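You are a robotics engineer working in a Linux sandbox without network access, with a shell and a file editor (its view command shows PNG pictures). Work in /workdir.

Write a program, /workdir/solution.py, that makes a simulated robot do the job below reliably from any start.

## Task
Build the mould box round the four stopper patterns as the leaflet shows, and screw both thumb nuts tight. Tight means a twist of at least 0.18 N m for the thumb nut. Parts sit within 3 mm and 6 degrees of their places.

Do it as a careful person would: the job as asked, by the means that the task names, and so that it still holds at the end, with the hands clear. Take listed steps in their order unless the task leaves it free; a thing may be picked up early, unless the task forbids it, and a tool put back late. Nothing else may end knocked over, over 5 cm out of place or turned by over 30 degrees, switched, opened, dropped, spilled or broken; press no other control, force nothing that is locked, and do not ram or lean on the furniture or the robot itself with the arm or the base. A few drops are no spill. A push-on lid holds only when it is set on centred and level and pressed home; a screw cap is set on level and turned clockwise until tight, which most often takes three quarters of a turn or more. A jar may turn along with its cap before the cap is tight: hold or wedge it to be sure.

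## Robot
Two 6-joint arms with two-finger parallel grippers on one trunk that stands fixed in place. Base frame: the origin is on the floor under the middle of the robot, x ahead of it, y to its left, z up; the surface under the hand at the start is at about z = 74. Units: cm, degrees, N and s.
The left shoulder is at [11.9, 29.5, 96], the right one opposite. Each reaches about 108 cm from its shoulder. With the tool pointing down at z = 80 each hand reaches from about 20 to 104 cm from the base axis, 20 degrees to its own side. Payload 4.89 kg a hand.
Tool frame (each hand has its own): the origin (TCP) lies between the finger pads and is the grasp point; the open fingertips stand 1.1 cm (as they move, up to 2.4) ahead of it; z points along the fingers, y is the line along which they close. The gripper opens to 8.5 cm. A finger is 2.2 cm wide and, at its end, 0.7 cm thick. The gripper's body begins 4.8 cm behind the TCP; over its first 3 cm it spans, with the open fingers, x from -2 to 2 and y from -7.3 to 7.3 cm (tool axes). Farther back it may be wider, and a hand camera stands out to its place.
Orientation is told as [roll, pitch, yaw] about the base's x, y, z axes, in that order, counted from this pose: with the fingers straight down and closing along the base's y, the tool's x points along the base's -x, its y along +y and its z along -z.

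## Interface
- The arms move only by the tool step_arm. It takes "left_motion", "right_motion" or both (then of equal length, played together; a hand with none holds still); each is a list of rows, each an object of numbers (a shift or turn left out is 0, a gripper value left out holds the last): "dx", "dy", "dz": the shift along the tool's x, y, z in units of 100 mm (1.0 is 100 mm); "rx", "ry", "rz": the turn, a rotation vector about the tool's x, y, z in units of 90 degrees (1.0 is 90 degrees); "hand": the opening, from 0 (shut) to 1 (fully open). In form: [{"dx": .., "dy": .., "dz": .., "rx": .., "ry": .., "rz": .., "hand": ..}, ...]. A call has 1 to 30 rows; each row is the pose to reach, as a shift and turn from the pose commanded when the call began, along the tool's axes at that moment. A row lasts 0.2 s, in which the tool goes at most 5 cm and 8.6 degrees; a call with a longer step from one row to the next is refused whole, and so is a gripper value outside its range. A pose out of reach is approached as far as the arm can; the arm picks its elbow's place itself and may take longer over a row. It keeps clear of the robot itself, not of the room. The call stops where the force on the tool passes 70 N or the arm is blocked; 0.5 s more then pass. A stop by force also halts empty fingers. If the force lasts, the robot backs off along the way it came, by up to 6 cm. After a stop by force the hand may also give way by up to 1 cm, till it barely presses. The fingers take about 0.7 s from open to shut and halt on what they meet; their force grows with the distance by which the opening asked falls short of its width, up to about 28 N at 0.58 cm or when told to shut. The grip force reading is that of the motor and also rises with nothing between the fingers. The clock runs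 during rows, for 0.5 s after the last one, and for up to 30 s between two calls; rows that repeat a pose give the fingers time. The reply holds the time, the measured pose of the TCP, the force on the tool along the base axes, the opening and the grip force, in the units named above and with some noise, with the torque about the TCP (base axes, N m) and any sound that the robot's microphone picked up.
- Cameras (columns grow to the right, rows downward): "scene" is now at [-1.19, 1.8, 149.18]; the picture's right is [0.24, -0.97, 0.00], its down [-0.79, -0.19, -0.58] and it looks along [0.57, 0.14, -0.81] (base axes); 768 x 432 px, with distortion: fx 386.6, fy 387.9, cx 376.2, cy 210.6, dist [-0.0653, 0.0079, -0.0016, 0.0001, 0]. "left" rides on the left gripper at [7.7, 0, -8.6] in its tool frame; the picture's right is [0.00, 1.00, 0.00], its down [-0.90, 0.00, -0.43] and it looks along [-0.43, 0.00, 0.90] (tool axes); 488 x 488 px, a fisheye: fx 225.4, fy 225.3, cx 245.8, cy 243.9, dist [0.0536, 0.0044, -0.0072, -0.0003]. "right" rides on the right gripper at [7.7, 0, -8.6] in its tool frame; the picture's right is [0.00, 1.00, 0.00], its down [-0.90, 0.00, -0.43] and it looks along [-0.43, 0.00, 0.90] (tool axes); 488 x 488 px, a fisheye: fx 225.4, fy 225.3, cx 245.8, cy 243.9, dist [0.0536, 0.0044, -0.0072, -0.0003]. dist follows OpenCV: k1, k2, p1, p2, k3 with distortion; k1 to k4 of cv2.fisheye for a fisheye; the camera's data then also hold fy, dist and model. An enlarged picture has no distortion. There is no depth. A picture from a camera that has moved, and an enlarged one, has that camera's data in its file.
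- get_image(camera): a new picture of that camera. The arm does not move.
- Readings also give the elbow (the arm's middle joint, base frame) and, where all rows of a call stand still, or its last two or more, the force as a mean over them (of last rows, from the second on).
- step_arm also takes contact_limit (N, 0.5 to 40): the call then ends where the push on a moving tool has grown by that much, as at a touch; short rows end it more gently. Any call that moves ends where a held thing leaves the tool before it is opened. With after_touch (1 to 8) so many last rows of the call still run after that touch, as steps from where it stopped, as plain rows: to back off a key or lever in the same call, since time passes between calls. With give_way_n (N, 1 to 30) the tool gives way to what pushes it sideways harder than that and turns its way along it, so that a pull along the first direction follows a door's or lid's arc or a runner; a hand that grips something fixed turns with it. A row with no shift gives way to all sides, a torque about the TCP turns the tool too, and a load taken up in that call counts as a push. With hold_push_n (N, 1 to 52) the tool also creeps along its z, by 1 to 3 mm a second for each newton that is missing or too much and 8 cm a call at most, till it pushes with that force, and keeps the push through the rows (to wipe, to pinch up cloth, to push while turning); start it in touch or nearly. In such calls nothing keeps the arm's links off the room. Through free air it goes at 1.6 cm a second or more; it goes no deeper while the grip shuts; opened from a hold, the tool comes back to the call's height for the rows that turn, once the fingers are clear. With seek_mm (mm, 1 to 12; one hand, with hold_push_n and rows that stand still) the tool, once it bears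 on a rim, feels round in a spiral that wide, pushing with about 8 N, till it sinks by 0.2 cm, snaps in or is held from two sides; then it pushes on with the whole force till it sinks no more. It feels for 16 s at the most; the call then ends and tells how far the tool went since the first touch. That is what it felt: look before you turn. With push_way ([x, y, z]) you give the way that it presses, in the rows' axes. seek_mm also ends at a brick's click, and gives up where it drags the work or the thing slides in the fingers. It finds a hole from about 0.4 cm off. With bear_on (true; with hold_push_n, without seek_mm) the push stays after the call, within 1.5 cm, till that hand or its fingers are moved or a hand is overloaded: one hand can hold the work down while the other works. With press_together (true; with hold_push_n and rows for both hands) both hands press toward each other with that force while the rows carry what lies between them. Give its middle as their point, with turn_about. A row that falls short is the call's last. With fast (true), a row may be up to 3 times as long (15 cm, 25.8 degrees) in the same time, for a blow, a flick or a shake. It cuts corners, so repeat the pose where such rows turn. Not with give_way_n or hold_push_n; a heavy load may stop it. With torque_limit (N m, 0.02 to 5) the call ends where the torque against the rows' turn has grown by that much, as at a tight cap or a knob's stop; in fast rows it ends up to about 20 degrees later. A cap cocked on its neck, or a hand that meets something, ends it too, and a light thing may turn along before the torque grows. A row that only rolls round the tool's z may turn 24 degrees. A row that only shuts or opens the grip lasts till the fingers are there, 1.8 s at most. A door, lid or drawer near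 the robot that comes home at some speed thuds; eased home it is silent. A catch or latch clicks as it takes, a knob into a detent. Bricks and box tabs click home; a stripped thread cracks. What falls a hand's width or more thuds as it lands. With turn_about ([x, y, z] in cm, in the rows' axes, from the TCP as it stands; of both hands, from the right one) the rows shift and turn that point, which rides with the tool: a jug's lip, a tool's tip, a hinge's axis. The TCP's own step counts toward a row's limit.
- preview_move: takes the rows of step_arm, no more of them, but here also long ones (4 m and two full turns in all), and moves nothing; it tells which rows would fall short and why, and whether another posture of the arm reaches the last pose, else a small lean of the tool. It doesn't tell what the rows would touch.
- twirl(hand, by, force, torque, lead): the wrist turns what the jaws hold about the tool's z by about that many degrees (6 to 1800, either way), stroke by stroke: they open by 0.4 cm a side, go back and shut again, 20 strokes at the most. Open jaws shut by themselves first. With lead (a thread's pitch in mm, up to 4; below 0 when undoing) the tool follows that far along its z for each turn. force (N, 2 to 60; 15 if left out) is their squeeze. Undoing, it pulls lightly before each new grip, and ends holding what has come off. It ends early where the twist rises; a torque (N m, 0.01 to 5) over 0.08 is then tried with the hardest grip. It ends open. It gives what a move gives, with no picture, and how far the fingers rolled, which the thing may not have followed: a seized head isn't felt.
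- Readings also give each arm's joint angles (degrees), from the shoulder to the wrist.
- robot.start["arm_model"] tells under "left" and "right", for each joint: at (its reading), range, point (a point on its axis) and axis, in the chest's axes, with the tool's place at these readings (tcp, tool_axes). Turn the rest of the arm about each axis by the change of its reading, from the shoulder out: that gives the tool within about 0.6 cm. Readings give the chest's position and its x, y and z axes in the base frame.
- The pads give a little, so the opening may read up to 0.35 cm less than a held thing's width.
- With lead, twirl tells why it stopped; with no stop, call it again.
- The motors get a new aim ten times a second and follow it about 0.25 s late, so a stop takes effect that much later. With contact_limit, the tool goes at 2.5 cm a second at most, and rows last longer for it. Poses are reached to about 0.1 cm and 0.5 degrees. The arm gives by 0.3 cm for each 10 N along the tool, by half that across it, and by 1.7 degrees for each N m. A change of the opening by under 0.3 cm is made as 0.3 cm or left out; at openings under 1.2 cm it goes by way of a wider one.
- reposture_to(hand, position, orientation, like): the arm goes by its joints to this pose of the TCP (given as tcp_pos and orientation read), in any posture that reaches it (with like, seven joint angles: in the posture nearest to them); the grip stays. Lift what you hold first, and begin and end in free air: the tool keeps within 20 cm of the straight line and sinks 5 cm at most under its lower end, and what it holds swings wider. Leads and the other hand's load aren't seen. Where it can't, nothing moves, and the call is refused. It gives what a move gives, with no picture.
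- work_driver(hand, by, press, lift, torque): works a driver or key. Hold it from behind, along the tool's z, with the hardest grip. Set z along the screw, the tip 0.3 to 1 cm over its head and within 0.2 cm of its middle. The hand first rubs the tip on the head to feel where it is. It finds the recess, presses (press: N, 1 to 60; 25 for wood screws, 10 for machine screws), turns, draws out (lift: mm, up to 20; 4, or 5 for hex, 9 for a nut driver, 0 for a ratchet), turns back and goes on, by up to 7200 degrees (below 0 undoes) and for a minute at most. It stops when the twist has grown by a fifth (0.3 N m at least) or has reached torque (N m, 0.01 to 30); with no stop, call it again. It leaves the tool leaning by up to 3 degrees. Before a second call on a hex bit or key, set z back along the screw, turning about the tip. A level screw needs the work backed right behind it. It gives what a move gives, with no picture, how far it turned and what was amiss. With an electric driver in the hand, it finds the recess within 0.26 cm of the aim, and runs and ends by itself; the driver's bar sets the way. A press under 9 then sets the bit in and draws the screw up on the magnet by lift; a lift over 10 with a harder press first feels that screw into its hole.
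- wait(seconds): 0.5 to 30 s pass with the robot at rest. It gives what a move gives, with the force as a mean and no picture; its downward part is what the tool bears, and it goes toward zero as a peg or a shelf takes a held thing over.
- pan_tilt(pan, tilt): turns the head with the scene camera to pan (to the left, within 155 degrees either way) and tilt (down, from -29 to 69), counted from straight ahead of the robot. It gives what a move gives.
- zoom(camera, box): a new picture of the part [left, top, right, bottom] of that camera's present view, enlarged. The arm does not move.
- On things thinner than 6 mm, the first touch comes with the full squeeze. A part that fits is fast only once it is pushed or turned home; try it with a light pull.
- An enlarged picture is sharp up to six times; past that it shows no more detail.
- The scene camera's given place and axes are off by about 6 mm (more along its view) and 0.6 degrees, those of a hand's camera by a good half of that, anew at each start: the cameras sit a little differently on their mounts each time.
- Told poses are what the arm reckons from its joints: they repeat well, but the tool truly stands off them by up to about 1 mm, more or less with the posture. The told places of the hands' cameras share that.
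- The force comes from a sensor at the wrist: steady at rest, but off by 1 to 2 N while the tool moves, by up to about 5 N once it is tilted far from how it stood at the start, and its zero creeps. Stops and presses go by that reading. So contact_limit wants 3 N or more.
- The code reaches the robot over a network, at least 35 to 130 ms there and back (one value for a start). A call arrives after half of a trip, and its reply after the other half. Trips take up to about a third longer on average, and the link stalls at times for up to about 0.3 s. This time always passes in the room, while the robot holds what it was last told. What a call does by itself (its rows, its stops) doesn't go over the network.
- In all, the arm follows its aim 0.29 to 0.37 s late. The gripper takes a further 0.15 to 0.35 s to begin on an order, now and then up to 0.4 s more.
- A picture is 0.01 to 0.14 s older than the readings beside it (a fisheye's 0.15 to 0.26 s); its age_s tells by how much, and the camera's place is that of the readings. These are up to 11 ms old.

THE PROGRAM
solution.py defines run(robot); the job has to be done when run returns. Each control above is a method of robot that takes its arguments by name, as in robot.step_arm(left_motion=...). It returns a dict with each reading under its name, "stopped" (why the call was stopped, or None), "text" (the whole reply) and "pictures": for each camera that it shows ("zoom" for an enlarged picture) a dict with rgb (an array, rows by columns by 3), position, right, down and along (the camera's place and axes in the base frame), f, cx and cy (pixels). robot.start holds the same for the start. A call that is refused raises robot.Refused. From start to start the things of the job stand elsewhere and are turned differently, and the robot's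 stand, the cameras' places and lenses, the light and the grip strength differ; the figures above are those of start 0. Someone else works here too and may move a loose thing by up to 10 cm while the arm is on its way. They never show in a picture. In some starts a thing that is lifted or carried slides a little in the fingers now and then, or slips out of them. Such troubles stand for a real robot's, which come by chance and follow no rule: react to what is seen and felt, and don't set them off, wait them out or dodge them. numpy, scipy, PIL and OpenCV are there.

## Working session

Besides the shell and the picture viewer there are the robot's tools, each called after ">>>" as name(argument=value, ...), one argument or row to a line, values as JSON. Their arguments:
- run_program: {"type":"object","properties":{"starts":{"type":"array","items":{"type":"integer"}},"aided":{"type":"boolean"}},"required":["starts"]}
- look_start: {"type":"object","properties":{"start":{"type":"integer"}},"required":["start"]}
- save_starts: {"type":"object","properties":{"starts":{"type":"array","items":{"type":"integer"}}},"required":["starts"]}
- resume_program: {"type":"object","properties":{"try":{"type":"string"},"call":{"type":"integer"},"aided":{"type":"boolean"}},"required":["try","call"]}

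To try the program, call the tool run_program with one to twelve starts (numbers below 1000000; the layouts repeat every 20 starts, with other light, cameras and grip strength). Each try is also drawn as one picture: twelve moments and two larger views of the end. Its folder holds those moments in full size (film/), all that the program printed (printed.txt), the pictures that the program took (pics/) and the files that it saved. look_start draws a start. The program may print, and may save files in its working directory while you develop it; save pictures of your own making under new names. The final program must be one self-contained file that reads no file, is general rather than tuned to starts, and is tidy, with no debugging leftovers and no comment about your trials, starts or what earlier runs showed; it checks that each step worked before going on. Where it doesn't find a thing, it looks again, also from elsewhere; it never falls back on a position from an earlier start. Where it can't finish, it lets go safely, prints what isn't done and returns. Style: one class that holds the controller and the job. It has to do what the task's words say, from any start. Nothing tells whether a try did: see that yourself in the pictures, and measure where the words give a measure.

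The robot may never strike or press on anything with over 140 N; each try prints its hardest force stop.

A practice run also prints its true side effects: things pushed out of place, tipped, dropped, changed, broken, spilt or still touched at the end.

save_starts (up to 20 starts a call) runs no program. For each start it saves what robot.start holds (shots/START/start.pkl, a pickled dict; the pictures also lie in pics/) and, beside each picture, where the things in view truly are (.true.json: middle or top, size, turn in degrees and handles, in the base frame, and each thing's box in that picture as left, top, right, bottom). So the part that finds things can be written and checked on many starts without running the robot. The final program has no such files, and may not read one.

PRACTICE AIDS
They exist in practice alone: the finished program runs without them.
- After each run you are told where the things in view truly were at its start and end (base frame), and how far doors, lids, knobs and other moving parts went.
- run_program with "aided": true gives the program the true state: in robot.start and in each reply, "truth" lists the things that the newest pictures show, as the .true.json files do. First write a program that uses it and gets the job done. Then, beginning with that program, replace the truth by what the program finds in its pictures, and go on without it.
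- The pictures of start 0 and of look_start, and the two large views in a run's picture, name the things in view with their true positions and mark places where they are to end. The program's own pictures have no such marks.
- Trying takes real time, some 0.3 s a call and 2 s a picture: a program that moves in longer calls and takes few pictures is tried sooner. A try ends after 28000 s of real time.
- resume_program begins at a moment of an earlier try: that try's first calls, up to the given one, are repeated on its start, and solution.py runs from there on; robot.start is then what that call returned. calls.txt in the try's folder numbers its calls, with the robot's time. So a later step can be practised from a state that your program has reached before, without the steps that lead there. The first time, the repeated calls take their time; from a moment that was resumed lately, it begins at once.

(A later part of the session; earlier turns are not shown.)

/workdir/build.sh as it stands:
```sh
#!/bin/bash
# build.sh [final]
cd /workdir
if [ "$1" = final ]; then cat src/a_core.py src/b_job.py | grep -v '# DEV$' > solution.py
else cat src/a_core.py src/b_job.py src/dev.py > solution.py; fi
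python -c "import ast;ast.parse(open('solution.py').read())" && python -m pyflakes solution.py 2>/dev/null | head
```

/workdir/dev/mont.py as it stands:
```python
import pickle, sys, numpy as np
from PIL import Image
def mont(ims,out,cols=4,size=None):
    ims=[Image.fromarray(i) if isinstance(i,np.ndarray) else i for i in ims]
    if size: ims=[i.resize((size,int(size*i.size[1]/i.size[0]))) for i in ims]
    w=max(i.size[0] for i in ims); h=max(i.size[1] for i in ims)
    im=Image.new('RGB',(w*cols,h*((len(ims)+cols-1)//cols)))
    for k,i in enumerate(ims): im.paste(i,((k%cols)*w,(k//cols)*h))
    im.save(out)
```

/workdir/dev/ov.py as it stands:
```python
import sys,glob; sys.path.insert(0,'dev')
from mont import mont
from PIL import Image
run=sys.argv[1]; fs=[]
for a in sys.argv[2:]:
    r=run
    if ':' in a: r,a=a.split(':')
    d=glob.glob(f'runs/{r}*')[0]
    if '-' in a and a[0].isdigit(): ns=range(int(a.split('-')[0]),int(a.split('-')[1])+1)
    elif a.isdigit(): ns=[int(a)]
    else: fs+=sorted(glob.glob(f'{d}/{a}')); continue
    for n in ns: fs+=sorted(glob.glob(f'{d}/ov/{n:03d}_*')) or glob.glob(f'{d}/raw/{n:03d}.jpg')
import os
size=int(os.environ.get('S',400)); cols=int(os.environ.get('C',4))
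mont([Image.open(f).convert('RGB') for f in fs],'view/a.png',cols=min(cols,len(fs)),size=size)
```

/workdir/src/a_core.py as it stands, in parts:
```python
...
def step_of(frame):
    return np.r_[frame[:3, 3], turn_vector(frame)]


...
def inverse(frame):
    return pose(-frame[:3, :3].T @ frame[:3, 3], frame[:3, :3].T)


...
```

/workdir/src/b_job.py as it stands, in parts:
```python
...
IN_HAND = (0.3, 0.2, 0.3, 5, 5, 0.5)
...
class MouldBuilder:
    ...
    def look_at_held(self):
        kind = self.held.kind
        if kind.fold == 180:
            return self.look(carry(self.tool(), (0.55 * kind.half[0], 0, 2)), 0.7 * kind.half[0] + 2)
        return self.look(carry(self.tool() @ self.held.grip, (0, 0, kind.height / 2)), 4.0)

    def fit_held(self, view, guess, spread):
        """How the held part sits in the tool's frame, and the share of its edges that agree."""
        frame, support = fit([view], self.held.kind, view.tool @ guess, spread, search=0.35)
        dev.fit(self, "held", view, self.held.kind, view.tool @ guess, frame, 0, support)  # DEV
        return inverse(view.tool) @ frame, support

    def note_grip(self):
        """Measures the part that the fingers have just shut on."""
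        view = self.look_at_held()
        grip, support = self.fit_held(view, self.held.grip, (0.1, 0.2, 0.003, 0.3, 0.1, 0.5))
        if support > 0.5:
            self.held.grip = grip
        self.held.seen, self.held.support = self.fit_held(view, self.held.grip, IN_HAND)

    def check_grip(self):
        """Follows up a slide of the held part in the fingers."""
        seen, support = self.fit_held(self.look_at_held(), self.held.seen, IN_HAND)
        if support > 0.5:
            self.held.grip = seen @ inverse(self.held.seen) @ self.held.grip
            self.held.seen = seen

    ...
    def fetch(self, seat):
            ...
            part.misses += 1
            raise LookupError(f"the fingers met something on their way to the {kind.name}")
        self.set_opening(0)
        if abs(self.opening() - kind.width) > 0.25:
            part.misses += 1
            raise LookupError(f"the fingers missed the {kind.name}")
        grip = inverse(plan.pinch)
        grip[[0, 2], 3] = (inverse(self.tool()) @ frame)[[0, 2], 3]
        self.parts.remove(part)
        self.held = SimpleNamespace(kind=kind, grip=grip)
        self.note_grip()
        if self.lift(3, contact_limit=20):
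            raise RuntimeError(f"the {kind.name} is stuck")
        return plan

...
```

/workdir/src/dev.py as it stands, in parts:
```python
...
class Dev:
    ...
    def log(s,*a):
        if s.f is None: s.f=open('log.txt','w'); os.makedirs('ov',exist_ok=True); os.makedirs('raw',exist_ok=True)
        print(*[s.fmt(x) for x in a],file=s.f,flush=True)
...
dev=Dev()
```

```bash
cd /workdir && for s in 2 3 4 6; do echo == $s; grep -E "^calib|fit held|touch:|pressed|sought|TROUBLE|END" runs/010_start$s/log.txt | sed -E 's/ q 0.00//; s/\[[0-9.,-]+\] yaw [0-9.-]+ //; s/  fit held //' | cut -c1-120; done | head -120
```

```text
== 2
calibrated right [-0.31,-0.07,0.24,0.13,-0.14,0.28] [58.61,4.88] 170.65 0.97
calibrated left [-0.15,-0.08,-0.06,-0.04,-0.16,0.25] [58.59,5.06] 170.55 0.95
#42 drum pattern d [0.02,-0.02,0.] [-0.05,0.05,0.02] sup 0.81
#42 drum pattern d [0.03,0.,-0.13] [-0.17,2.75,0.01] sup 0.87
TROUBLE LookupError('the drum pattern slipped out of the fingers')
#47 pointed pattern d [-0.1,-0.02,-0.] [-0.01,-0.06,0.01] sup 0.73
#47 pointed pattern d [0.04,0.01,-0.01] [0.16,-0.66,-0.] sup 0.85
#49 pointed pattern d [-0.03,-0.01,0.07] [-0.08,-0.32,0.03] sup 1.00
#51 pointed pattern d [0.,-0.,-0.02] [-0.09,0.04,0.01] sup 0.92
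touch: left 0.12 of 1.05
pressed: left 0.11 off [0.03,0.04,-0.11]
#54 faceted pattern d [0.01,-0.01,-0.] [-0.01,-0.04,-0.02] sup 0.74
#54 faceted pattern d [0.13,-0.,-0.17] [0.24,-0.44,-0.06] sup 0.66
#56 faceted pattern d [0.07,0.02,-0.21] [-0.84,2.4,0.03] sup 0.72
#58 faceted pattern d [0.1,0.03,-0.21] [0.86,2.32,0.02] sup 0.83
touch: left -0.28 of 1.05
pressed: left -0.30 off [-0.13,0.03,0.31]
#61 ball pattern d [-0.03,-0.03,-0.] [0.03,-0.03,0.02] sup 0.90
#61 ball pattern d [-0.02,-0.,0.09] [-0.24,-1.56,0.02] sup 0.97
#63 ball pattern d [0.,-0.01,-0.01] [-0.27,0.43,0.01] sup 1.00
#65 ball pattern d [-0.02,-0.,0.04] [0.02,0.06,-0.01] sup 0.95
touch: left 0.08 of 1.05
pressed: left 0.08 off [-0.03,0.03,-0.08]
END filled 3 calls 173 real 266.63 sim 294.10
== 3
calibrated right [-0.05,-0.11,-0.07,0.03,-0.,-0.] [59.57,10.74] 90.27 0.99
calibrated left [-0.2,0.16,-0.37,0.05,0.32,0.32] [59.36,10.66] 90.20 0.98
#42 drum pattern d [0.01,-0.04,0.] [-0.04,0.04,0.] sup 0.94
#42 drum pattern d [-0.06,-0.,0.11] [0.08,-0.68,-0.01] sup 0.93
#44 drum pattern d [0.02,-0.01,-0.02] [-0.07,0.,-0.] sup 0.98
#46 drum pattern d [-0.,-0.,-0.] [-0.02,0.14,-0.] sup 0.97
touch: left 0.03 of 1.05
pressed: left 0.02 off [-0.06,-0.02,-0.02]
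#49 pointed pattern d [-0.04,-0.1,-0.] [0.12,-0.05,0.01] sup 0.77
#49 pointed pattern d [0.02,0.,0.] [0.1,-0.65,0.02] sup 0.81
#51 pointed pattern d [-0.01,0.,0.01] [0.04,0.03,-0.01] sup 0.90
#53 pointed pattern d [0.01,-0.,-0.03] [0.03,0.33,0.01] sup 0.95
touch: left 0.05 of 1.05
pressed: left 0.04 off [0.03,-0.01,-0.04]
#56 faceted pattern d [-0.09,-0.08,-0.] [0.06,-0.04,-0.02] sup 0.72
#56 faceted pattern d [0.19,0.01,-0.34] [0.35,0.75,-0.02] sup 0.59
#58 faceted pattern d [-0.09,-0.01,0.17] [-0.34,-0.02,0.02] sup 0.94
#60 faceted pattern d [-0.02,0.02,0.04] [0.63,-0.34,0.06] sup 0.98
touch: left 1.31 of 1.05
   . 150 l t257 n5 {'hold_push_n': 10, 'seek_mm': 3} [59.4,12.5,80.16] [0.1,0.3,-67.6] e [-0.13,0.27,-1.07] F [0.4,0.1,0
sought: left 0.24
pressed: left 0.23 off [0.32,0.01,-0.23]
#63 ball pattern d [0.02,-0.05,-0.] [-0.,-0.04,-0.] sup 0.96
#63 ball pattern d [-0.01,0.,0.07] [0.11,-1.16,-0.] sup 0.96
#65 ball pattern d [0.03,-0.,-0.04] [-0.07,0.,0.] sup 1.00
#67 ball pattern d [-0.03,0.,0.04] [0.06,0.31,0.] sup 0.97
touch: left 0.05 of 1.05
pressed: left 0.04 off [-0.03,0.,-0.04]
END filled 4 calls 184 real 293.48 sim 323.90
== 4
calibrated right [0.04,0.25,-0.19,-0.17,0.23,0.01] [67.05,14.5] 89.89 0.98
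calibrated left [-0.01,0.06,0.03,0.13,0.1,-0.08] [67.18,14.46] 90.00 0.98
#42 drum pattern d [-0.01,0.02,0.] [0.03,0.02,0.01] sup 0.93
#42 drum pattern d [-0.05,0.01,0.1] [0.02,-0.95,-0.01] sup 0.94
#44 drum pattern d [0.03,0.,-0.03] [-0.04,0.01,0.] sup 0.97
#46 drum pattern d [-0.01,-0.,0.] [-0.02,0.11,-0.] sup 0.99
touch: left 0.03 of 1.05
pressed: left 0.02 off [-0.01,-0.02,-0.02]
#49 pointed pattern d [0.09,-0.01,-0.] [-0.25,-0.04,0.01] sup 0.92
#49 pointed pattern d [-0.02,-0.01,0.06] [-0.26,-0.63,0.01] sup 0.89
#51 pointed pattern d [-0.,0.01,0.03] [0.01,-0.19,0.] sup 0.89
#53 pointed pattern d [0.01,-0.,-0.04] [-0.01,0.18,0.01] sup 0.88
touch: left 1.01 of 1.05
   . 128 l t228 n5 {'hold_push_n': 10, 'seek_mm': 3} [66.91,12.72,79.82] [1.1,0.4,-89.9] e [-0.21,-0.13,-0.96] F [1.1,-0
sought: left 0.05
pressed: left 0.02 off [-0.13,-0.18,-0.02]
#56 faceted pattern d [-0.01,-0.,-0.] [-0.05,-0.04,-0.01] sup 0.71
#56 faceted pattern d [0.1,-0.,-0.13] [-0.05,0.33,0.01] sup 0.93
#58 faceted pattern d [0.01,-0.,-0.] [-0.1,0.11,0.01] sup 0.98
#60 faceted pattern d [0.08,0.02,-0.18] [1.48,1.3,-0.06] sup 0.76
touch: left -0.10 of 1.05
pressed: left -0.11 off [-0.1,-0.08,0.12]
#63 ball pattern d [-0.05,0.02,-0.] [-0.04,-0.04,0.] sup 0.99
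#63 ball pattern d [0.,-0.,0.06] [-0.09,-1.14,-0.] sup 1.00
#65 ball pattern d [0.02,0.,-0.02] [-0.06,0.21,-0.] sup 0.99
#67 ball pattern d [-0.01,0.,0.01] [0.04,0.12,0.01] sup 0.98
touch: left 0.06 of 1.05
pressed: left 0.05 off [-0.03,-0.02,-0.05]
END filled 4 calls 184 real 296.55 sim 334.30
== 6
calibrated right [-0.1,0.22,-0.66,-0.27,0.05,0.13] [54.97,17.46] 24.13 0.98
calibrated left [-0.12,0.,0.97,0.2,0.21,0.21] [55.07,17.52] 23.98 0.99
#42 drum pattern d [0.09,-0.03,0.] [-0.06,0.06,0.01] sup 0.95
#42 drum pattern d [-0.06,-0.01,0.1] [-0.15,-0.61,-0.01] sup 0.94
#44 drum pattern d [0.01,0.,-0.] [0.05,-0.06,-0.] sup 0.99
#46 drum pattern d [0.,-0.,-0.01] [-0.04,0.08,0.] sup 0.97
touch: left 0.03 of 1.05
pressed: left 0.03 off [0.03,-0.03,-0.03]
#49 pointed pattern d [-0.02,-0.02,-0.] [0.21,-0.05,-0.01] sup 0.89
#49 pointed pattern d [-0.01,0.01,0.06] [0.16,-1.09,0.02] sup 0.91
#51 pointed pattern d [0.,0.01,-0.] [0.05,0.16,-0.01] sup 0.96
#53 pointed pattern d [-0.,-0.,-0.] [0.11,0.15,0.02] sup 0.96
touch: left 0.04 of 1.05
pressed: left 0.03 off [-0.01,-0.02,-0.03]
#56 faceted pattern d [-0.04,-0.,-0.] [-0.01,-0.03,0.01] sup 0.79
#56 faceted pattern d [0.19,0.01,-0.32] [0.22,0.21,0.] sup 0.61
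#58 faceted pattern d [0.04,-0.02,-0.09] [-0.54,0.37,0.01] sup 0.67
#60 faceted pattern d [0.04,0.05,-0.06] [1.02,-0.11,-0.02] sup 0.72
touch: left -0.15 of 1.05
pressed: left -0.16 off [-0.03,-0.01,0.16]
#63 ball pattern d [0.01,-0.04,0.] [-0.11,-0.02,0.01] sup 0.94
#63 ball pattern d [-0.03,-0.01,0.08] [-0.17,-0.96,0.01] sup 0.99
#65 ball pattern d [-0.01,-0.,0.03] [0.07,0.09,0.] sup 0.97
#67 ball pattern d [0.01,-0.,-0.03] [-0.17,-0.,0.01] sup 0.97
touch: left 0.05 of 1.05
pressed: left 0.04 off [-0.03,-0.,-0.04]
END filled 4 calls 182 real 296.24 sim 328.50
```

```bash
cd /workdir && grep -n -A22 "===== drum" runs/010_start2/log.txt | cut -c1-220
```

```text
51:===== drum pattern [-5.1,0.]
52-plan drum pattern right [70.64,-32.23,74.] angle 0 lean 0 room 4.41 cost 0.65 direct True
53-   . 88 l t150 n22  [41.88,61.97,107.98] [0.,0.,0.] e [-0.12,-0.03,-0.02] F [-0.1,-0.2,-0.8] M [0.05,-0.03,0.01] w 8.52 0.00  
54-   . 89 r t154 n16  [70.59,-32.27,87.87] [-0.1,0.1,-0.2] e [-0.05,-0.04,-0.03] F [0.,0.5,0.7] M [-0.1,0.,0.01] w 4.08 0.10  
55-  fit part #41 drum pattern [70.56,-32.23,74.] yaw 0.00 d [-0.09,0.,-0.] [-0.,-0.,0.] q 0.91 sup 0.97
56-   . 91 r t158 n9 {'contact_limit': 6} [70.56,-32.26,79.2] [-0.1,0.1,-0.2] e [0.,-0.03,0.02] F [0.8,-0.6,0.3] M [0.08,0.11,0.] w 4.08 0.10  
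57-   . 92 r t160 n6 {'contact_limit': 6} [70.57,-32.25,78.23] [-0.1,0.1,-0.2] e [0.01,-0.02,0.05] F [0.8,-0.7,0.8] M [0.1,0.1,0.01] w 4.08 0.00  
58-   . 93 r t161 n1  [70.58,-32.25,78.24] [-0.1,0.1,-0.2] e [0.02,-0.01,0.05] F [0.6,-0.8,0.6] M [0.1,0.08,0.01] w 2.64 29.20  
59-  fit held #42 drum pattern [70.58,-32.3,73.97] yaw -0.12 d [0.02,-0.02,0.] [-0.05,0.05,0.02] q 0.00 sup 0.81
60-  fit held #42 drum pattern [70.61,-32.29,73.84] yaw -0.11 d [0.03,0.,-0.13] [-0.17,2.75,0.01] q 0.00 sup 0.87
61-   . 95 r t163 n6 {'contact_limit': 20} [70.57,-32.25,81.15] [-0.1,0.1,-0.2] e [0.,-0.01,-0.06] F [0.5,-0.2,0.7] M [0.03,0.08,0.] w 2.64 28.90  
62-   . 96 r t165 n17  [68.92,-23.93,89.75] [-0.2,-0.1,-1.9] e [5.3,-28.17,-0.49] F [0.4,-0.8,0.8] M [0.13,0.04,0.] w 0.00 18.10 STOP stopped in row 6 (right hand): the held thing left the tool;   heard=thud
63-TROUBLE LookupError('the drum pattern slipped out of the fingers')
64-   . 97 r t167 n5  [68.89,-23.87,100.02] [-0.1,0.,-1.8] e [-0.03,0.06,0.02] F [1.,-0.4,0.3] M [0.05,0.13,-0.01] w 8.52 0.10  
65-   . 99 r t168 n4  [68.94,-15.87,99.98] [-0.1,0.,-1.8] e [0.02,0.06,-0.02] F [1.7,-0.1,1.] M [0.02,0.22,0.01] w 8.48 0.10  
66-   . 101 r t170 n7  [68.92,-31.93,100.03] [-0.3,-0.2,-1.8] e [0.,0.,0.03] F [0.5,0.4,1.] M [-0.06,0.09,0.01] w 8.48 0.10  
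67-===== pointed pattern [-1.7,0.]
68-plan pointed pattern right [63.6,-22.68,74.] angle 0 lean 0 room 2.85 cost 0.40 direct True
69-   . 103 r t173 n9  [63.6,-22.67,87.91] [0.1,0.1,-0.3] e [-0.,0.01,0.01] F [0.9,-1.2,1.6] M [0.16,0.13,0.02] w 4.08 0.00  
70-  fit part #46 pointed pattern [63.63,-22.67,74.] yaw -0.00 d [0.03,0.,0.] [-0.,0.,-0.] q 0.83 sup 0.90
71-   . 105 r t178 n9 {'contact_limit': 6} [63.64,-22.65,79.01] [0.,0.1,-0.3] e [0.01,0.02,0.03] F [0.9,-0.4,0.7] M [0.04,0.13,0.01] w 4.08 0.10  
72-   . 106 r t179 n6 {'contact_limit': 6} [63.64,-22.71,77.97] [0.,0.1,0.2] e [0.01,-0.04,-0.01] F [1.,0.,1.] M [-0.01,0.13,0.02] w 4.08 0.10  
73-   . 107 r t181 n1  [63.65,-22.71,77.98] [0.,0.1,0.2] e [0.02,-0.03,0.] F [1.2,0.,1.] M [-0.01,0.17,0.02] w 2.64 28.40  
```

```bash
cd /workdir && S=488 C=3 python dev/ov.py 010_start4 56 58 51 010_start3:44 010_start6:58 010_start6:65
```

```text
(no output)
```

View /workdir/view/a.png

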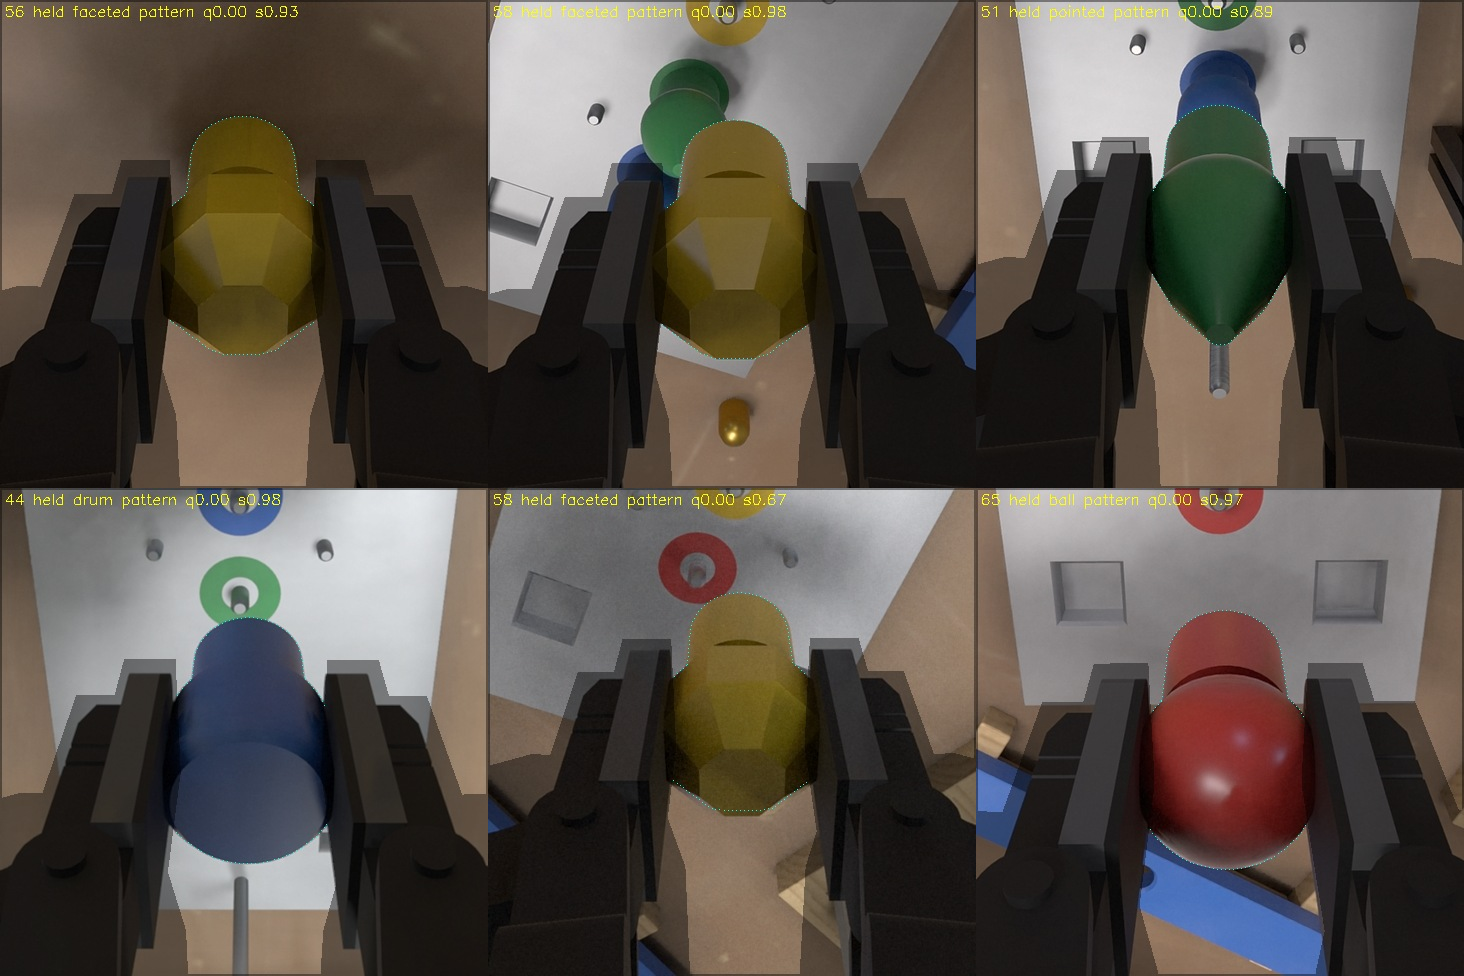

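```bash
cd /workdir && python - <<'EOF'
s=open('src/b_job.py').read()
s=s.replace("self.parts.remove(part)","self.parts = [other for other in self.parts if other is not part]")
s=s.replace('''        seen, support = self.fit_held(self.look_at_held(), self.held.seen, IN_HAND)
        if support > 0.5:
''','''        view = self.look_at_held()
        _, still = self.fit_held(view, self.held.seen, np.divide(IN_HAND, 60))
        seen, support = self.fit_held(view, self.held.seen, IN_HAND)
        if support > max(0.5, still + 0.2):
            dev.log("SLIDE", step_of(inverse(self.held.seen) @ seen))  # DEV
''')
open('src/b_job.py','w').write(s)
EOF
./build.sh; cat dev/dims.py | head -50
```

```text
from off import *
X=np.load('dev/cal0.npy')
C={'right':np.r_[X[:3],-X[3:6]],'left':np.r_[X[6:9],-X[9:12]]}
def fitdims(views,make,g0,T,free=(0,1,5),radii=(10,7,5,3,3,2),prior=.3):
    """fit pose + dims; correspondences by nearest model point in same solid order"""
    g=np.array(g0,float); x=np.zeros(6)
    for r in radii:
        kind=make(g); cur=T@nudge(x); obs=[]
        for v in views:
            p,n,e,w=find_edges(v,kind,cur,r*max(1,v.focal/800))
            # jacobian of traced points wrt dims by finite differences via nearest point along normal
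            J=[]
            base=project(v,carry(cur,p))
            for k in range(len(g)):
                g2=g.copy(); g2[k]+=.02
                p2,n2,o2=trace(v,make(g2),cur,spacing=.25); u2=project(v,carry(cur,p2))
                from scipy.spatial import cKDTree
                d,i=cKDTree(np.c_[u2,n2*3]).query(np.c_[base,n*3])
                J.append(((u2[i]-base)*n).sum(1)/.02*(d<4))
            for k in free:
                x2=x.copy(); x2[k]+=.01
                J.append(((project(v,carry(T@nudge(x2),p))-base)*n).sum(1)/.01)
            obs.append((np.array(J).T,((e-base)*n).sum(1),w))
        A=np.vstack([o[0] for o in obs]); b=np.concatenate([o[1] for o in obs]); w=np.concatenate([o[2] for o in obs])
        s=least_squares(lambda d:np.r_[(A@d-b)*w,(g+d[:len(g)]-g0)/prior*.5],np.zeros(A.shape[1]),loss='cauchy',f_scale=max(.4,r/5))
        g+=s.x[:len(g)]; x[list(free)]+=s.x[len(g):]
    print('med res',np.median(np.abs((A@s.x-b)[w>0])).round(2),'g',g,'x',x)
    return make(g),T@nudge(x)
if __name__=='__main__':
    V=load('004_start0',C); out=[]
    # drum
    mk=lambda g:shape('d','blue',[SHANK,lathe([(1.04,g[0]),(g[1],g[2]),(g[1],g[3]),(g[4],g[5])])],marks=[circle(g[4],g[5])])
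    k,T=fitdims(V[23:26],mk,[1.9,1.3,2.15,3.7,1.12,3.95],upright(64.5,33.5,74),free=(0,1)); out+=[draw(v,k,T) for v in V[23:26]]
    # bar
    p=point_at(V[26],(273,227),76); a=point_at(V[26],(90,239),76); b=point_at(V[26],(458,215),76); print(p,a,b,np.linalg.norm(a-b))
    yaw=np.degrees(np.arctan2(*(a-b)[1::-1]))
    mk=lambda g:shape('b','blue',[block(g[0],g[1],g[2],g[3])],marks=[circle(g[4],g[3],i*g[6]) for i in(-1,1)]+[circle(g[5],g[3])])
    k,T=fitdims([V[i] for i in(26,27,24,31,32,33,34,35)],mk,[12.7,1.3,1.0,2.0,.45,.75,11.2],upright(p[0],p[1],74,yaw)); out+=[draw(v,k,T) for v in (V[26],V[27],V[24])]
    print(T[:3,3],yaw_of(T))
    mk=lambda g:shape('w','white',[block(g[0],g[1],.5,g[2])],marks=[rectangle(g[0],g[1],g[2])])
    k,T=fitdims(V[28:31],mk,[7.93,.2,6.5],upright(50.2,46.4,74,-90),free=(0,1,3,5)); out+=[draw(v,k,T) for v in V[28:31]]
    k,T=fitdims(V[28:31],mk,[3.65,.2,6.5],upright(59,51.2,74,-90),free=(0,1,3,5)); [draw(v,k,T,im) for v,im in zip(V[28:31],out[-3:])]
    mk=lambda g:shape('w','white',[block(g[0],g[0],0,g[1])],marks=[circle(g[2],g[1])])
    p=point_at(V[21],(204,247),76.5); print(p)
    k,T=fitdims(V[21:23],mk,[3,2.5,.8],upright(p[0],p[1],74,0),radii=(30,20,10,5,3,3)); out+=[draw(v,k,T) for v in V[21:23]]
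    mont(out,'view/a.png')
```

>>> run_program(
  starts=[3,7,8,11],
)

```text
start 3: the program ran to its end; ended at 1261 s after 596 calls; force stops 0; side effects: none; picture: runs/011_start3/film.png
truly, at the start (base frame, cm): mould box base middle [59.6, 10.8, 78.8], turned -90.0 degrees; ball stopper pattern middle [57.9, -31.1, 76.2], turned -151.0 degrees; faceted stopper pattern middle [52.3, -8.0, 76.2], turned -11.0 degrees; pointed stopper pattern middle [37.2, 3.6, 76.5], turned 1.0 degrees; drum stopper pattern middle [45.8, -13.2, 76.0], turned 24.0 degrees; locating dome middle [46.6, 9.6, 74.9], turned -125.0 degrees; locating dome middle [40.5, -13.0, 74.9], turned 2.0 degrees; locating dome middle [40.3, 10.7, 74.9], turned -16.0 degrees; locating dome middle [57.4, -6.2, 74.9], turned -109.0 degrees; corner post middle [43.4, 31.8, 77.5], turned -89.0 degrees; corner post middle [72.9, 24.6, 77.5], turned -25.0 degrees; corner post middle [39.2, 19.6, 77.5], turned -39.0 degrees; corner post middle [84.8, 46.9, 77.5], turned -104.0 degrees; long wall middle [55.1, 41.3, 77.5], turned -86.0 degrees; long wall middle [59.5, 41.6, 77.5], turned -86.0 degrees; short wall middle [63.6, 46.7, 77.5], turned -86.0 degrees
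truly, at the end (base frame, cm): mould box base middle [59.5, 10.8, 78.8], turned -90.0 degrees; ball stopper pattern middle [59.5, 15.9, 78.0], turned -88.0 degrees; faceted stopper pattern middle [59.5, 12.5, 78.0], turned -90.0 degrees; pointed stopper pattern middle [59.5, 9.1, 78.3], turned -57.0 degrees; drum stopper pattern middle [59.5, 5.7, 77.8], turned 54.0 degrees; locating dome middle [56.8, 7.4, 76.7], turned -93.0 degrees; locating dome middle [62.2, 14.2, 76.7], turned 48.0 degrees; locating dome middle [56.8, 14.2, 76.7], turned 11.0 degrees; locating dome middle [62.2, 7.4, 76.7], turned -33.0 degrees; corner post middle [63.8, 2.4, 78.3], turned -90.0 degrees; corner post middle [63.8, 19.3, 78.3], turned 0.0 degrees; corner post middle [55.3, 2.4, 78.3], turned 1.0 degrees; corner post middle [55.3, 19.3, 78.3], turned -89.0 degrees; long wall middle [55.3, 10.9, 78.8], turned 90.0 degrees; long wall middle [59.4, 41.6, 77.5], turned -86.0 degrees; short wall middle [59.6, 2.5, 78.8], turned -180.0 degrees
T drum patt gers missed the drum pattern
T long wall he long wall did not go home
T thumb nut t slipped out of the fingers
T funnel  met something over its seat
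filled 17

start 7: the program ran to its end; ended at 1215 s after 542 calls; force stops 0; side effects: none; picture: runs/011_start7/film.png
truly, at the start (base frame, cm): mould box base middle [52.3, 5.5, 78.8], turned 89.0 degrees; ball stopper pattern middle [66.0, -39.6, 76.2], turned -157.0 degrees; faceted stopper pattern middle [58.5, -19.2, 76.2], turned -129.0 degrees; pointed stopper pattern middle [79.2, -17.3, 76.5], turned -59.0 degrees; drum stopper pattern middle [61.3, -31.4, 76.0], turned 156.0 degrees; locating dome middle [80.4, -29.3, 74.9], turned 141.0 degrees; locating dome middle [43.3, -31.2, 74.9], turned -139.0 degrees; locating dome middle [42.2, -0.5, 74.9], turned -54.0 degrees; locating dome middle [77.5, -10.6, 74.9], turned 103.0 degrees; corner post middle [44.7, 28.9, 77.5], turned -87.0 degrees; corner post middle [63.0, 14.7, 77.5], turned 6.0 degrees; corner post middle [63.2, 49.8, 77.5], turned 71.0 degrees; corner post middle [89.9, 30.2, 77.5], turned 26.0 degrees; long wall middle [58.1, 31.7, 77.5], turned -88.0 degrees; long wall middle [62.5, 31.8, 77.5], turned -88.0 degrees; short wall middle [66.7, 36.7, 77.5], turned -88.0 degrees
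truly, at the end (base frame, cm): mould box base middle [52.2, 5.5, 78.8], turned 89.0 degrees; ball stopper pattern middle [52.1, 0.4, 78.0], turned -68.0 degrees; faceted stopper pattern middle [52.1, 3.9, 78.0], turned -47.0 degrees; pointed stopper pattern middle [52.3, 7.2, 78.3], turned 16.0 degrees; drum stopper pattern middle [52.3, 10.6, 77.8], turned -115.0 degrees; locating dome middle [54.8, 2.1, 76.7], turned 140.0 degrees; locating dome middle [55.0, 8.8, 76.7], turned -141.0 degrees; locating dome middle [49.6, 9.0, 76.7], turned -56.0 degrees; locating dome middle [49.4, 2.2, 76.7], turned 87.0 degrees; corner post middle [48.2, 14.1, 78.3], turned -93.0 degrees; corner post middle [47.8, -2.9, 78.3], turned -1.0 degrees; corner post middle [56.2, -3.1, 78.3], turned 89.0 degrees; corner post middle [56.6, 13.9, 78.3], turned 89.0 degrees; long wall middle [56.4, 5.4, 78.8], turned 89.0 degrees; long wall middle [48.0, 5.6, 78.8], turned 89.0 degrees; short wall middle [52.1, -3.0, 78.8], turned 178.0 degrees
T short wal e short wall did not go home
T thumb nut  met something over its seat
T funnel  met something over its seat
filled 17

start 8: the program ran to its end; ended at 1352 s after 587 calls; force stops 0; side effects: none; picture: runs/011_start8/film.png
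truly, at the start (base frame, cm): mould box base middle [54.1, -5.4, 78.8], turned -157.0 degrees; ball stopper pattern middle [80.4, -36.6, 76.2], turned 166.0 degrees; faceted stopper pattern middle [53.5, -44.7, 76.2], turned 13.0 degrees; pointed stopper pattern middle [44.3, -32.6, 76.5], turned -47.0 degrees; drum stopper pattern middle [48.8, -27.0, 76.0], turned 152.0 degrees; locating dome middle [81.8, -29.5, 74.9], turned -55.0 degrees; locating dome middle [53.2, -28.8, 74.9], turned -169.0 degrees; locating dome middle [59.5, -27.8, 74.9], turned 2.0 degrees; locating dome middle [71.5, -6.5, 74.9], turned 88.0 degrees; corner post middle [73.4, 44.4, 77.5], turned -53.0 degrees; corner post middle [69.3, 26.0, 77.5], turned 155.0 degrees; corner post middle [74.3, 37.6, 77.5], turned 121.0 degrees; corner post middle [69.6, 17.3, 77.5], turned 170.0 degrees; long wall middle [49.9, 24.0, 77.5], turned -68.0 degrees; long wall middle [54.0, 25.7, 77.5], turned -68.0 degrees; short wall middle [56.3, 31.8, 77.5], turned -68.0 degrees
truly, at the end (base frame, cm): mould box base middle [54.0, -5.3, 78.8], turned -157.0 degrees; ball stopper pattern middle [58.8, -3.3, 78.0], turned -171.0 degrees; faceted stopper pattern middle [55.6, -4.6, 78.0], turned 68.0 degrees; pointed stopper pattern middle [52.5, -6.0, 78.3], turned -24.0 degrees; drum stopper pattern middle [49.4, -7.3, 77.8], turned 175.0 degrees; locating dome middle [52.0, -9.1, 76.7], turned -152.0 degrees; locating dome middle [56.2, -1.5, 76.7], turned -56.0 degrees; locating dome middle [58.3, -6.5, 76.7], turned 25.0 degrees; locating dome middle [49.9, -4.1, 76.7], turned -158.0 degrees; corner post middle [64.2, -5.6, 78.5], turned -157.0 degrees; corner post middle [70.3, 28.2, 75.0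], turned 155.0 degrees; corner post middle [47.8, -12.5, 78.3], turned 113.0 degrees; corner post middle [44.6, -4.8, 78.3], turned 114.0 degrees; long wall middle [55.8, -9.1, 78.8], turned 23.0 degrees; long wall middle [52.5, -1.3, 78.8], turned 23.0 degrees; short wall middle [62.5, -1.8, 78.7], turned -66.0 degrees
T corner po t slipped out of the fingers
T short wal e short wall did not go home
T short wal ort wall is not where it was
filled 18

start 11: the program ran to its end; ended at 1558 s after 613 calls; force stops 0; side effects: none; picture: runs/011_start11/film.png
truly, at the start (base frame, cm): mould box base middle [68.9, 11.0, 78.8], turned -97.0 degrees; ball stopper pattern middle [78.0, -13.5, 76.2], turned -104.0 degrees; faceted stopper pattern middle [50.8, 4.5, 76.2], turned 39.0 degrees; pointed stopper pattern middle [68.8, -8.8, 76.5], turned 42.0 degrees; drum stopper pattern middle [91.2, -25.9, 76.0], turned -173.0 degrees; locating dome middle [67.2, -27.8, 74.9], turned 158.0 degrees; locating dome middle [71.0, -29.1, 74.9], turned -103.0 degrees; locating dome middle [67.2, -18.8, 74.9], turned 172.0 degrees; corner post middle [85.3, 46.2, 77.5], turned -117.0 degrees; corner post middle [84.9, 36.3, 77.5], turned 30.0 degrees; corner post middle [52.7, 22.0, 77.5], turned -82.0 degrees; corner post middle [56.0, 31.9, 77.5], turned 109.0 degrees; long wall middle [63.9, 36.2, 77.5], turned -84.0 degrees; long wall middle [68.3, 36.6, 77.5], turned -84.0 degrees; short wall middle [72.2, 41.9, 77.5], turned -84.0 degrees; short wall middle [73.1, 32.3, 77.5], turned -84.0 degrees
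truly, at the end (base frame, cm): mould box base middle [68.8, 11.0, 78.8], turned -98.0 degrees; ball stopper pattern middle [69.5, 16.0, 78.0], turned -23.0 degrees; faceted stopper pattern middle [69.1, 12.7, 78.0], turned -8.0 degrees; pointed stopper pattern middle [68.6, 9.3, 78.3], turned 80.0 degrees; drum stopper pattern middle [68.2, 6.0, 77.8], turned -150.0 degrees; locating dome middle [65.7, 8.0, 76.7], turned 170.0 degrees; locating dome middle [71.1, 7.3, 76.7], turned -109.0 degrees; locating dome middle [66.7, 14.8, 76.7], turned 150.0 degrees; corner post middle [74.1, 18.9, 78.3], turned -98.0 degrees; corner post middle [71.9, 2.0, 78.3], turned -8.0 degrees; corner post middle [63.6, 3.1, 78.3], turned -98.0 degrees; corner post middle [65.8, 20.0, 78.3], turned 82.0 degrees; long wall middle [63.9, 36.2, 77.5], turned -84.0 degrees; long wall middle [55.7, 9.0, 75.2], turned 180.0 degrees; short wall middle [54.0, 24.5, 74.2], turned -179.0 degrees; short wall middle [44.9, 19.1, 74.2], turned 34.0 degrees
T long wall he long wall did not go home
T long wall he long wall did not go home
T short wal e short wall did not go home
T short wal ort wall is not where it was
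T short wal e short wall did not go home
filled 16
```

```bash
cd /workdir && for s in 3 7 8 11; do echo == $s; awk '/^=====/{printf "\n%s %s:", $2, $3} /^touch:/{printf " t%s",$3} /^sought/{printf " S%s",$3} /^pressed/{printf " p%s%s",$3,$5} /^turned/{printf " tu%s",$3} /^twirled/{printf " tw%s",$3} /^SLIDE/{printf " SLIDE%s",$2} /^TROUBLE/{printf " TROUBLE"} /fit seated/{printf " seat%s%s s%s",$(NF-5),$(NF-4),$NF} /^END/{print "\n"$0}' runs/011_start$s/log.txt | grep -v pattern.*seat; done
```

```text
== 3

locating dome: SLIDE[0.03,0.02,-0.12,1.16,-2.56,0.] t0.72 S-0.01 p-0.39[0.2,-0.02,0.4] seat[-0.03,0.01,0.06][0.34,-0.14,0.] s0.65
locating dome: SLIDE[0.04,0.1,-0.05,2.,-0.41,0.] t-0.00 p-0.32[-0.03,-0.02,0.32] seat[-0.07,0.04,-0.23][0.,0.72,-0.] s0.95
locating dome: t0.05 p-0.23[-0.04,-0.02,0.23] seat[-0.05,-0.02,-0.18][-0.06,0.62,0.] s1.00
locating dome: t0.04 p-0.21[-0.07,0.,0.21] seat[-0.08,-0.04,-0.2][-0.1,0.75,0.] s1.00
corner post: t0.06 p0.05[-0.03,-0.07,-0.05] seat[-0.06,-0.04,0.31][-1.1,-0.1,0.29] s0.95
corner post: t1.05 S0.05 p0.04[0.54,-0.06,-0.03] seat[-0.01,0.09,0.26][-1.64,-0.23,0.24] s0.63
corner post: t0.05 p0.02[-0.02,-0.02,-0.02] seat[-0.01,0.02,0.3][-0.94,-0.1,0.27] s0.90
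corner post: t0.82 S-0.06 p-0.10[-0.08,-0.17,0.1] seat[-0.01,0.03,0.31][-1.05,-0.17,-0.14] s0.94
long wall: t5.72 S2.53 p2.52[-0.09,0.12,-2.52] TROUBLE SLIDE[0.35,-0.,-0.16,0.,-5.23,0.27]
long wall: t0.02 p0.01[0.08,0.06,-0.01] seat[-0.11,-0.04,-0.02][0.39,0.28,0.19] s0.98
short wall: SLIDE[-0.13,0.05,-0.03,0.53,1.77,0.15] t0.24 p0.11[-0.12,-0.01,-0.1] seat[-0.01,0.02,0.08][0.13,0.47,0.26] s0.94
short wall: SLIDE[-0.09,0.09,-0.03,1.01,1.2,0.19] t0.13 p0.10[-0.01,-0.05,-0.1] seat[0.08,-0.03,0.15][-0.22,1.85,0.17] s0.93
clamp bar: t-0.07 p-0.08[-0.06,0.05,0.08] seat[0.03,-0.,0.05][0.03,0.47,0.02] s1.00
thumb nut: t0.74 tu0.66 tw0.47 tw0.19 tw-0.10 tw-0.27 seat[-0.11,-0.06,-0.54][0.7,0.33,-0.] s0.62
thumb nut: TROUBLE
funnel [0.,0.]: TROUBLE
END filled 17 calls 596 real 1277.77 sim 1260.70
== 7

locating dome: t0.07 p0.03[-0.05,-0.01,-0.03] seat[-0.13,-0.04,-0.24][-0.17,0.91,-0.] s0.95
locating dome: t0.03 p-0.12[-0.07,-0.01,0.12] seat[-0.09,-0.03,-0.16][0.12,1.09,-0.] s0.79
locating dome: t0.01 p-0.19[-0.06,-0.03,0.19] seat[-0.08,-0.02,-0.29][0.06,1.16,-0.] s0.98
locating dome: t0.07 p-0.17[-0.03,0.01,0.17] seat[-0.12,-0.01,-0.28][0.19,0.93,-0.] s0.97
corner post: t1.02 S0.02 p0.01[0.39,-0.06,-0.01] seat[-0.02,0.43,0.22][-1.14,-0.23,0.39] s0.94
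corner post: t1.03 S0.00 p-0.01[0.45,-0.16,0.01] seat[0.03,0.24,0.34][0.5,-0.55,-0.3] s0.58
corner post: t0.04 p0.03[-0.01,-0.05,-0.03] seat[-0.01,0.,0.23][-0.89,-0.1,0.05] s0.92
corner post: t0.06 p0.06[0.,0.01,-0.06] seat[0.04,-0.02,0.29][-1.1,-0.17,0.08] s0.96
long wall: t0.03 p0.02[-0.,0.03,-0.02] seat[-0.01,0.06,0.08][-0.12,-0.55,0.03] s0.99
long wall: t0.03 p0.03[0.02,0.07,-0.03] seat[-0.06,0.04,0.05][-0.1,-0.39,0.06] s0.93
short wall: t0.02 p0.01[0.01,-0.12,-0.01] seat[0.22,-0.,0.3][-0.27,0.6,-0.54] s0.90
short wall: SLIDE[-0.23,-0.06,-0.23,-0.43,4.18,0.06] t3.60 p2.91[-0.27,-0.04,-2.9] TROUBLE SLIDE[0.43,-0.03,-0.35,-0.27,-5.4,-0.02]
clamp bar: t1.75 S-0.88 p-0.89[-0.11,0.13,0.89] seat[-0.09,-0.01,-0.71][0.17,5.4,-0.03] s1.00
thumb nut: t1.00 tu0.77 tw0.60 tw0.38 tw0.19 tw0.10 seat[-0.05,-0.09,-0.55][1.2,0.98,-0.] s0.65
thumb nut: SLIDE[-0.02,0.01,0.22,0.21,-1.56,0.] TROUBLE
funnel [0.,0.]: TROUBLE
END filled 17 calls 542 real 1212.64 sim 1215.30
== 8

locating dome: t0.02 p0.01[-0.03,0.01,-0.01] seat[0.13,-0.04,-0.32][0.94,-0.9,0.] s0.97
locating dome: SLIDE[-0.04,-0.,0.07,-1.88,2.29,-0.] t0.13 p0.08[-0.02,0.02,-0.08] seat[0.1,-0.02,-0.23][0.21,-0.51,0.] s0.98
locating dome: t0.06 p0.06[-0.01,-0.02,-0.06] seat[-0.13,-0.05,-0.27][0.23,1.27,0.] s0.98
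locating dome: t0.06 p0.05[-0.05,0.03,-0.05] seat[-0.1,-0.07,-0.33][0.05,1.14,0.] s0.98
corner post: TROUBLE
corner post: t1.14 S0.15 p0.14[0.42,-0.02,-0.14] seat[0.08,0.38,0.25][-0.88,-0.15,-0.07] s0.94
corner post: t0.80 S-0.01 p-0.02[-0.01,-0.12,0.02] seat[0.02,-0.,0.17][-0.77,-0.23,0.12] s0.91
corner post: t0.85 S0.07 p0.06[0.,-0.11,-0.06] seat[0.03,-0.03,0.24][-0.86,-0.17,-0.07] s0.94
long wall: t0.02 p0.02[-0.,-0.08,-0.02] seat[-0.06,-0.01,0.02][0.04,0.02,-0.1] s0.88
long wall: t0.04 p0.03[-0.03,-0.05,-0.03] seat[-0.01,0.05,-0.03][0.04,-0.15,-0.06] s0.83
short wall: t6.04 S5.96 p5.86[0.14,0.16,-5.86] TROUBLE
short wall: TROUBLE t0.03 p0.03[-0.05,-0.03,-0.03] seat[0.02,-0.01,0.12][-0.05,1.58,0.43] s0.95
clamp bar: t1.74 S-0.84 p-0.86[-0.14,0.01,0.86] seat[-0.22,0.03,-0.82][-0.15,-4.39,0.06] s0.96
thumb nut: t0.69 tu0.66 tw0.43 tw0.34 tw0.35 seat[-0.29,0.11,0.53][-0.15,0.77,0.] s0.97
thumb nut: t0.66 tu0.60 tw0.38 tw0.06 tw-0.16 seat[-0.02,-0.15,0.47][-0.76,-0.09,0.] s0.90
funnel [0.,0.]: t-0.32 p-0.48[-0.06,0.03,0.48] seat[0.06,0.04,-1.03][-0.15,5.44,0.] s0.78
END filled 18 calls 587 real 1420.89 sim 1352.00
== 11

locating dome: t0.02 p-0.19[-0.08,0.02,0.19] seat[-0.13,0.,-0.21][0.09,0.8,0.] s0.94
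locating dome: SLIDE[0.13,-0.,-0.17,0.13,-4.94,-0.] t0.57 S-0.24 p-0.33[0.19,-0.06,0.34] seat[0.11,0.04,-0.01][0.02,-0.16,-0.] s0.40
locating dome: t0.04 p-0.21[-0.03,0.02,0.21] seat[-0.1,-0.03,-0.15][0.1,0.87,-0.] s1.00
locating dome: SLIDE[0.03,-0.,-0.12,-2.01,-3.07,-0.] t0.03 p-0.27[0.02,-0.,0.27] seat[-0.08,-0.02,-0.14][0.04,0.67,-0.] s1.00
corner post: t0.74 S-0.13 p-0.15[-0.,-0.15,0.15] seat[-0.01,-0.03,0.3][-1.28,-0.2,0.15] s0.96
corner post: t0.82 S-0.20 p-0.20[0.06,-0.08,0.2] seat[-0.01,-0.09,0.27][-1.63,-0.2,0.21] s0.94
corner post: t0.75 S-0.13 p-0.20[0.12,-0.16,0.21] seat[-0.01,-0.01,0.27][-1.55,-0.17,-1.04] s0.94
corner post: t0.01 p0.01[0.01,-0.,-0.01] seat[0.04,-0.02,0.28][-1.12,-0.12,0.08] s0.93
long wall: t2.53 p2.51[0.01,0.08,-2.51] TROUBLE SLIDE[0.46,-0.,-0.26,-0.18,-8.76,0.03]
long wall: t1.59 p1.57[0.05,0.07,-1.57] TROUBLE
short wall: t6.02 S5.07 p4.23[-0.07,-0.16,-4.22] TROUBLE
short wall: TROUBLE t6.00 S3.04 p1.96[-0.15,0.28,-1.96] TROUBLE SLIDE[-1.65,-0.11,0.26,-1.09,11.03,0.19]
clamp bar: t1.71 S-1.15 p-1.17[0.1,-0.14,1.17] seat[-0.05,-0.04,-1.03][0.12,4.43,0.01] s1.00
thumb nut: t1.02 tu0.76 tw0.57 tw0.28 tw0.16 tw0.06 seat[0.02,0.16,0.35][0.21,-0.23,0.] s0.97
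thumb nut: t0.78 tu0.75 tw0.50 tw0.40 tw0.33 seat[0.11,0.25,0.65][0.16,-0.22,0.] s0.92
funnel [0.,0.]: t-0.86 p-1.32[-0.08,0.07,1.32] seat[0.11,0.01,-0.16][0.67,1.36,-0.] s0.48
END filled 16 calls 613 real 1599.30 sim 1558.00
```

```bash
cd /workdir && grep -A24 "===== corner post \[8.5,4.2\]" runs/011_start7/log.txt | cut -c1-200
```

```text
===== corner post [8.5,4.2]
plan corner post left [44.46,29.02,74.] angle 0 lean 0 room 6.40 cost 0.33 direct True
   . 267 r t479 n24  [42.36,-62.21,107.69] [0.3,0.,0.2] e [0.36,-0.21,-0.31] F [0.5,0.6,-0.6] M [-0.1,0.03,0.01] w 2.20 0.20  
   . 268 l t482 n14  [44.38,29.04,87.88] [-0.2,0.3,-0.3] e [-0.08,0.02,-0.02] F [0.3,0.4,0.3] M [-0.06,0.05,0.02] w 3.37 0.20  
  fit part #97 corner post [44.5,28.86,74.] yaw 2.98 d [0.04,-0.17,0.] [0.,-0.,2.98] q 0.77 sup 1.00
   . 270 l t486 n6 {'contact_limit': 6} [44.41,28.91,81.89] [-0.2,0.2,2.5] e [-0.09,0.05,-0.01] F [0.3,0.6,0.6] M [-0.08,0.03,0.02] w 3.37 0.10  
   . 271 l t487 n5 {'contact_limit': 6} [44.42,28.83,80.94] [-0.2,0.2,3.] e [-0.08,-0.03,0.04] F [-0.2,0.7,0.5] M [-0.11,-0.02,0.04] w 3.37 0.00  
   . 272 l t489 n1  [44.45,28.83,80.86] [-0.2,0.2,3.] e [-0.02,-0.02,-0.05] F [0.1,0.9,0.8] M [-0.09,0.01,0.02] w 2.00 31.90  
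  fit held #98 corner post [44.49,28.77,73.99] yaw 2.79 d [0.01,-0.03,0.] [0.4,-0.07,-0.26] q 0.00 sup 0.97
  fit held #98 corner post [44.46,28.77,74.13] yaw 2.86 d [-0.03,0.01,0.14] [0.09,-1.11,0.08] q 0.00 sup 0.97
   . 274 l t491 n6 {'contact_limit': 20} [44.44,28.83,83.9] [-0.2,0.2,3.] e [-0.03,-0.01,0.] F [0.1,0.6,-0.6] M [-0.09,0.03,0.] w 2.00 32.20  
   . 275 l t494 n11  [48.17,14.15,92.8] [-0.1,-0.2,-0.9] e [-0.05,0.01,-0.07] F [0.1,0.6,-0.3] M [-0.08,0.02,0.] w 2.00 31.60  
  fit plate #99 base plate [52.23,5.42,73.91] yaw 88.09 d [-0.05,0.08,-0.1] [-0.,0.,-0.68] q 0.00 sup 0.75
  fit held #100 corner post [48.27,14.1,86.1] yaw -1.09 d [0.01,-0.,0.] [-0.01,-0.03,0.] q 0.00 sup 0.97
  fit held #100 corner post [48.29,14.09,86.07] yaw -1.10 d [0.03,-0.,-0.02] [-0.03,-0.,-0.] q 0.00 sup 0.97
   . 278 l t495 n1  [48.19,14.17,92.79] [-0.6,-0.2,-1.4] e [-0.06,0.03,-0.01] F [-0.2,0.6,0.] M [-0.09,-0.02,0.] w 2.00 31.40  
   . 279 l t500 n13 {'contact_limit': 6} [48.27,14.14,83.27] [-0.6,-0.2,-1.4] e [0.02,-0.,-0.05] F [0.1,0.2,0.2] M [-0.04,0.01,0.02] w 2.00 32.00  
  fit plate #101 base plate [52.31,5.3,74.02] yaw 86.96 d [-0.12,-0.08,0.1] [-0.,0.,-1.13] q 0.00 sup 0.56
  fit held #102 corner post [48.32,14.04,76.56] yaw -1.60 d [0.,-0.,0.] [-0.03,-0.03,0.] q 0.00 sup 0.97
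  fit held #102 corner post [48.32,14.03,76.56] yaw -1.56 d [0.01,-0.01,0.] [-0.1,-0.12,0.04] q 0.00 sup 0.98
   . 282 l t502 n4 {'contact_limit': 6} [48.48,14.14,83.15] [-0.2,0.2,-2.6] e [-0.02,0.04,0.02] F [0.4,0.4,0.1] M [-0.05,0.08,0.01] w 2.00 32.00  
   . 283 l t504 n12 {'contact_limit': 5} [48.49,14.16,82.65] [-0.2,0.2,-2.6] e [-0.01,0.06,0.62] F [0.,0.2,1.1] M [-0.02,-0.02,0.03] w 2.00 31.60 STOP stopped in row 7 (left hand): touch; the commande
touch: left 1.02 of 1.00
   . 284 l t509 n5 {'hold_push_n': 10, 'seek_mm': 3} [48.1,14.07,81.65] [-0.4,0.6,-2.6] e [-0.39,-0.09,-1.] F [0.1,0.4,0.] M [-0.07,0.04,0.02] w 2.00 31.60 STOP stopped in row 5 (left hand): it sank a
sought: left 0.02
```

```bash
cd /workdir && S=488 C=3 python dev/ov.py 011_start7 97-102
```

```text
(no output)
```

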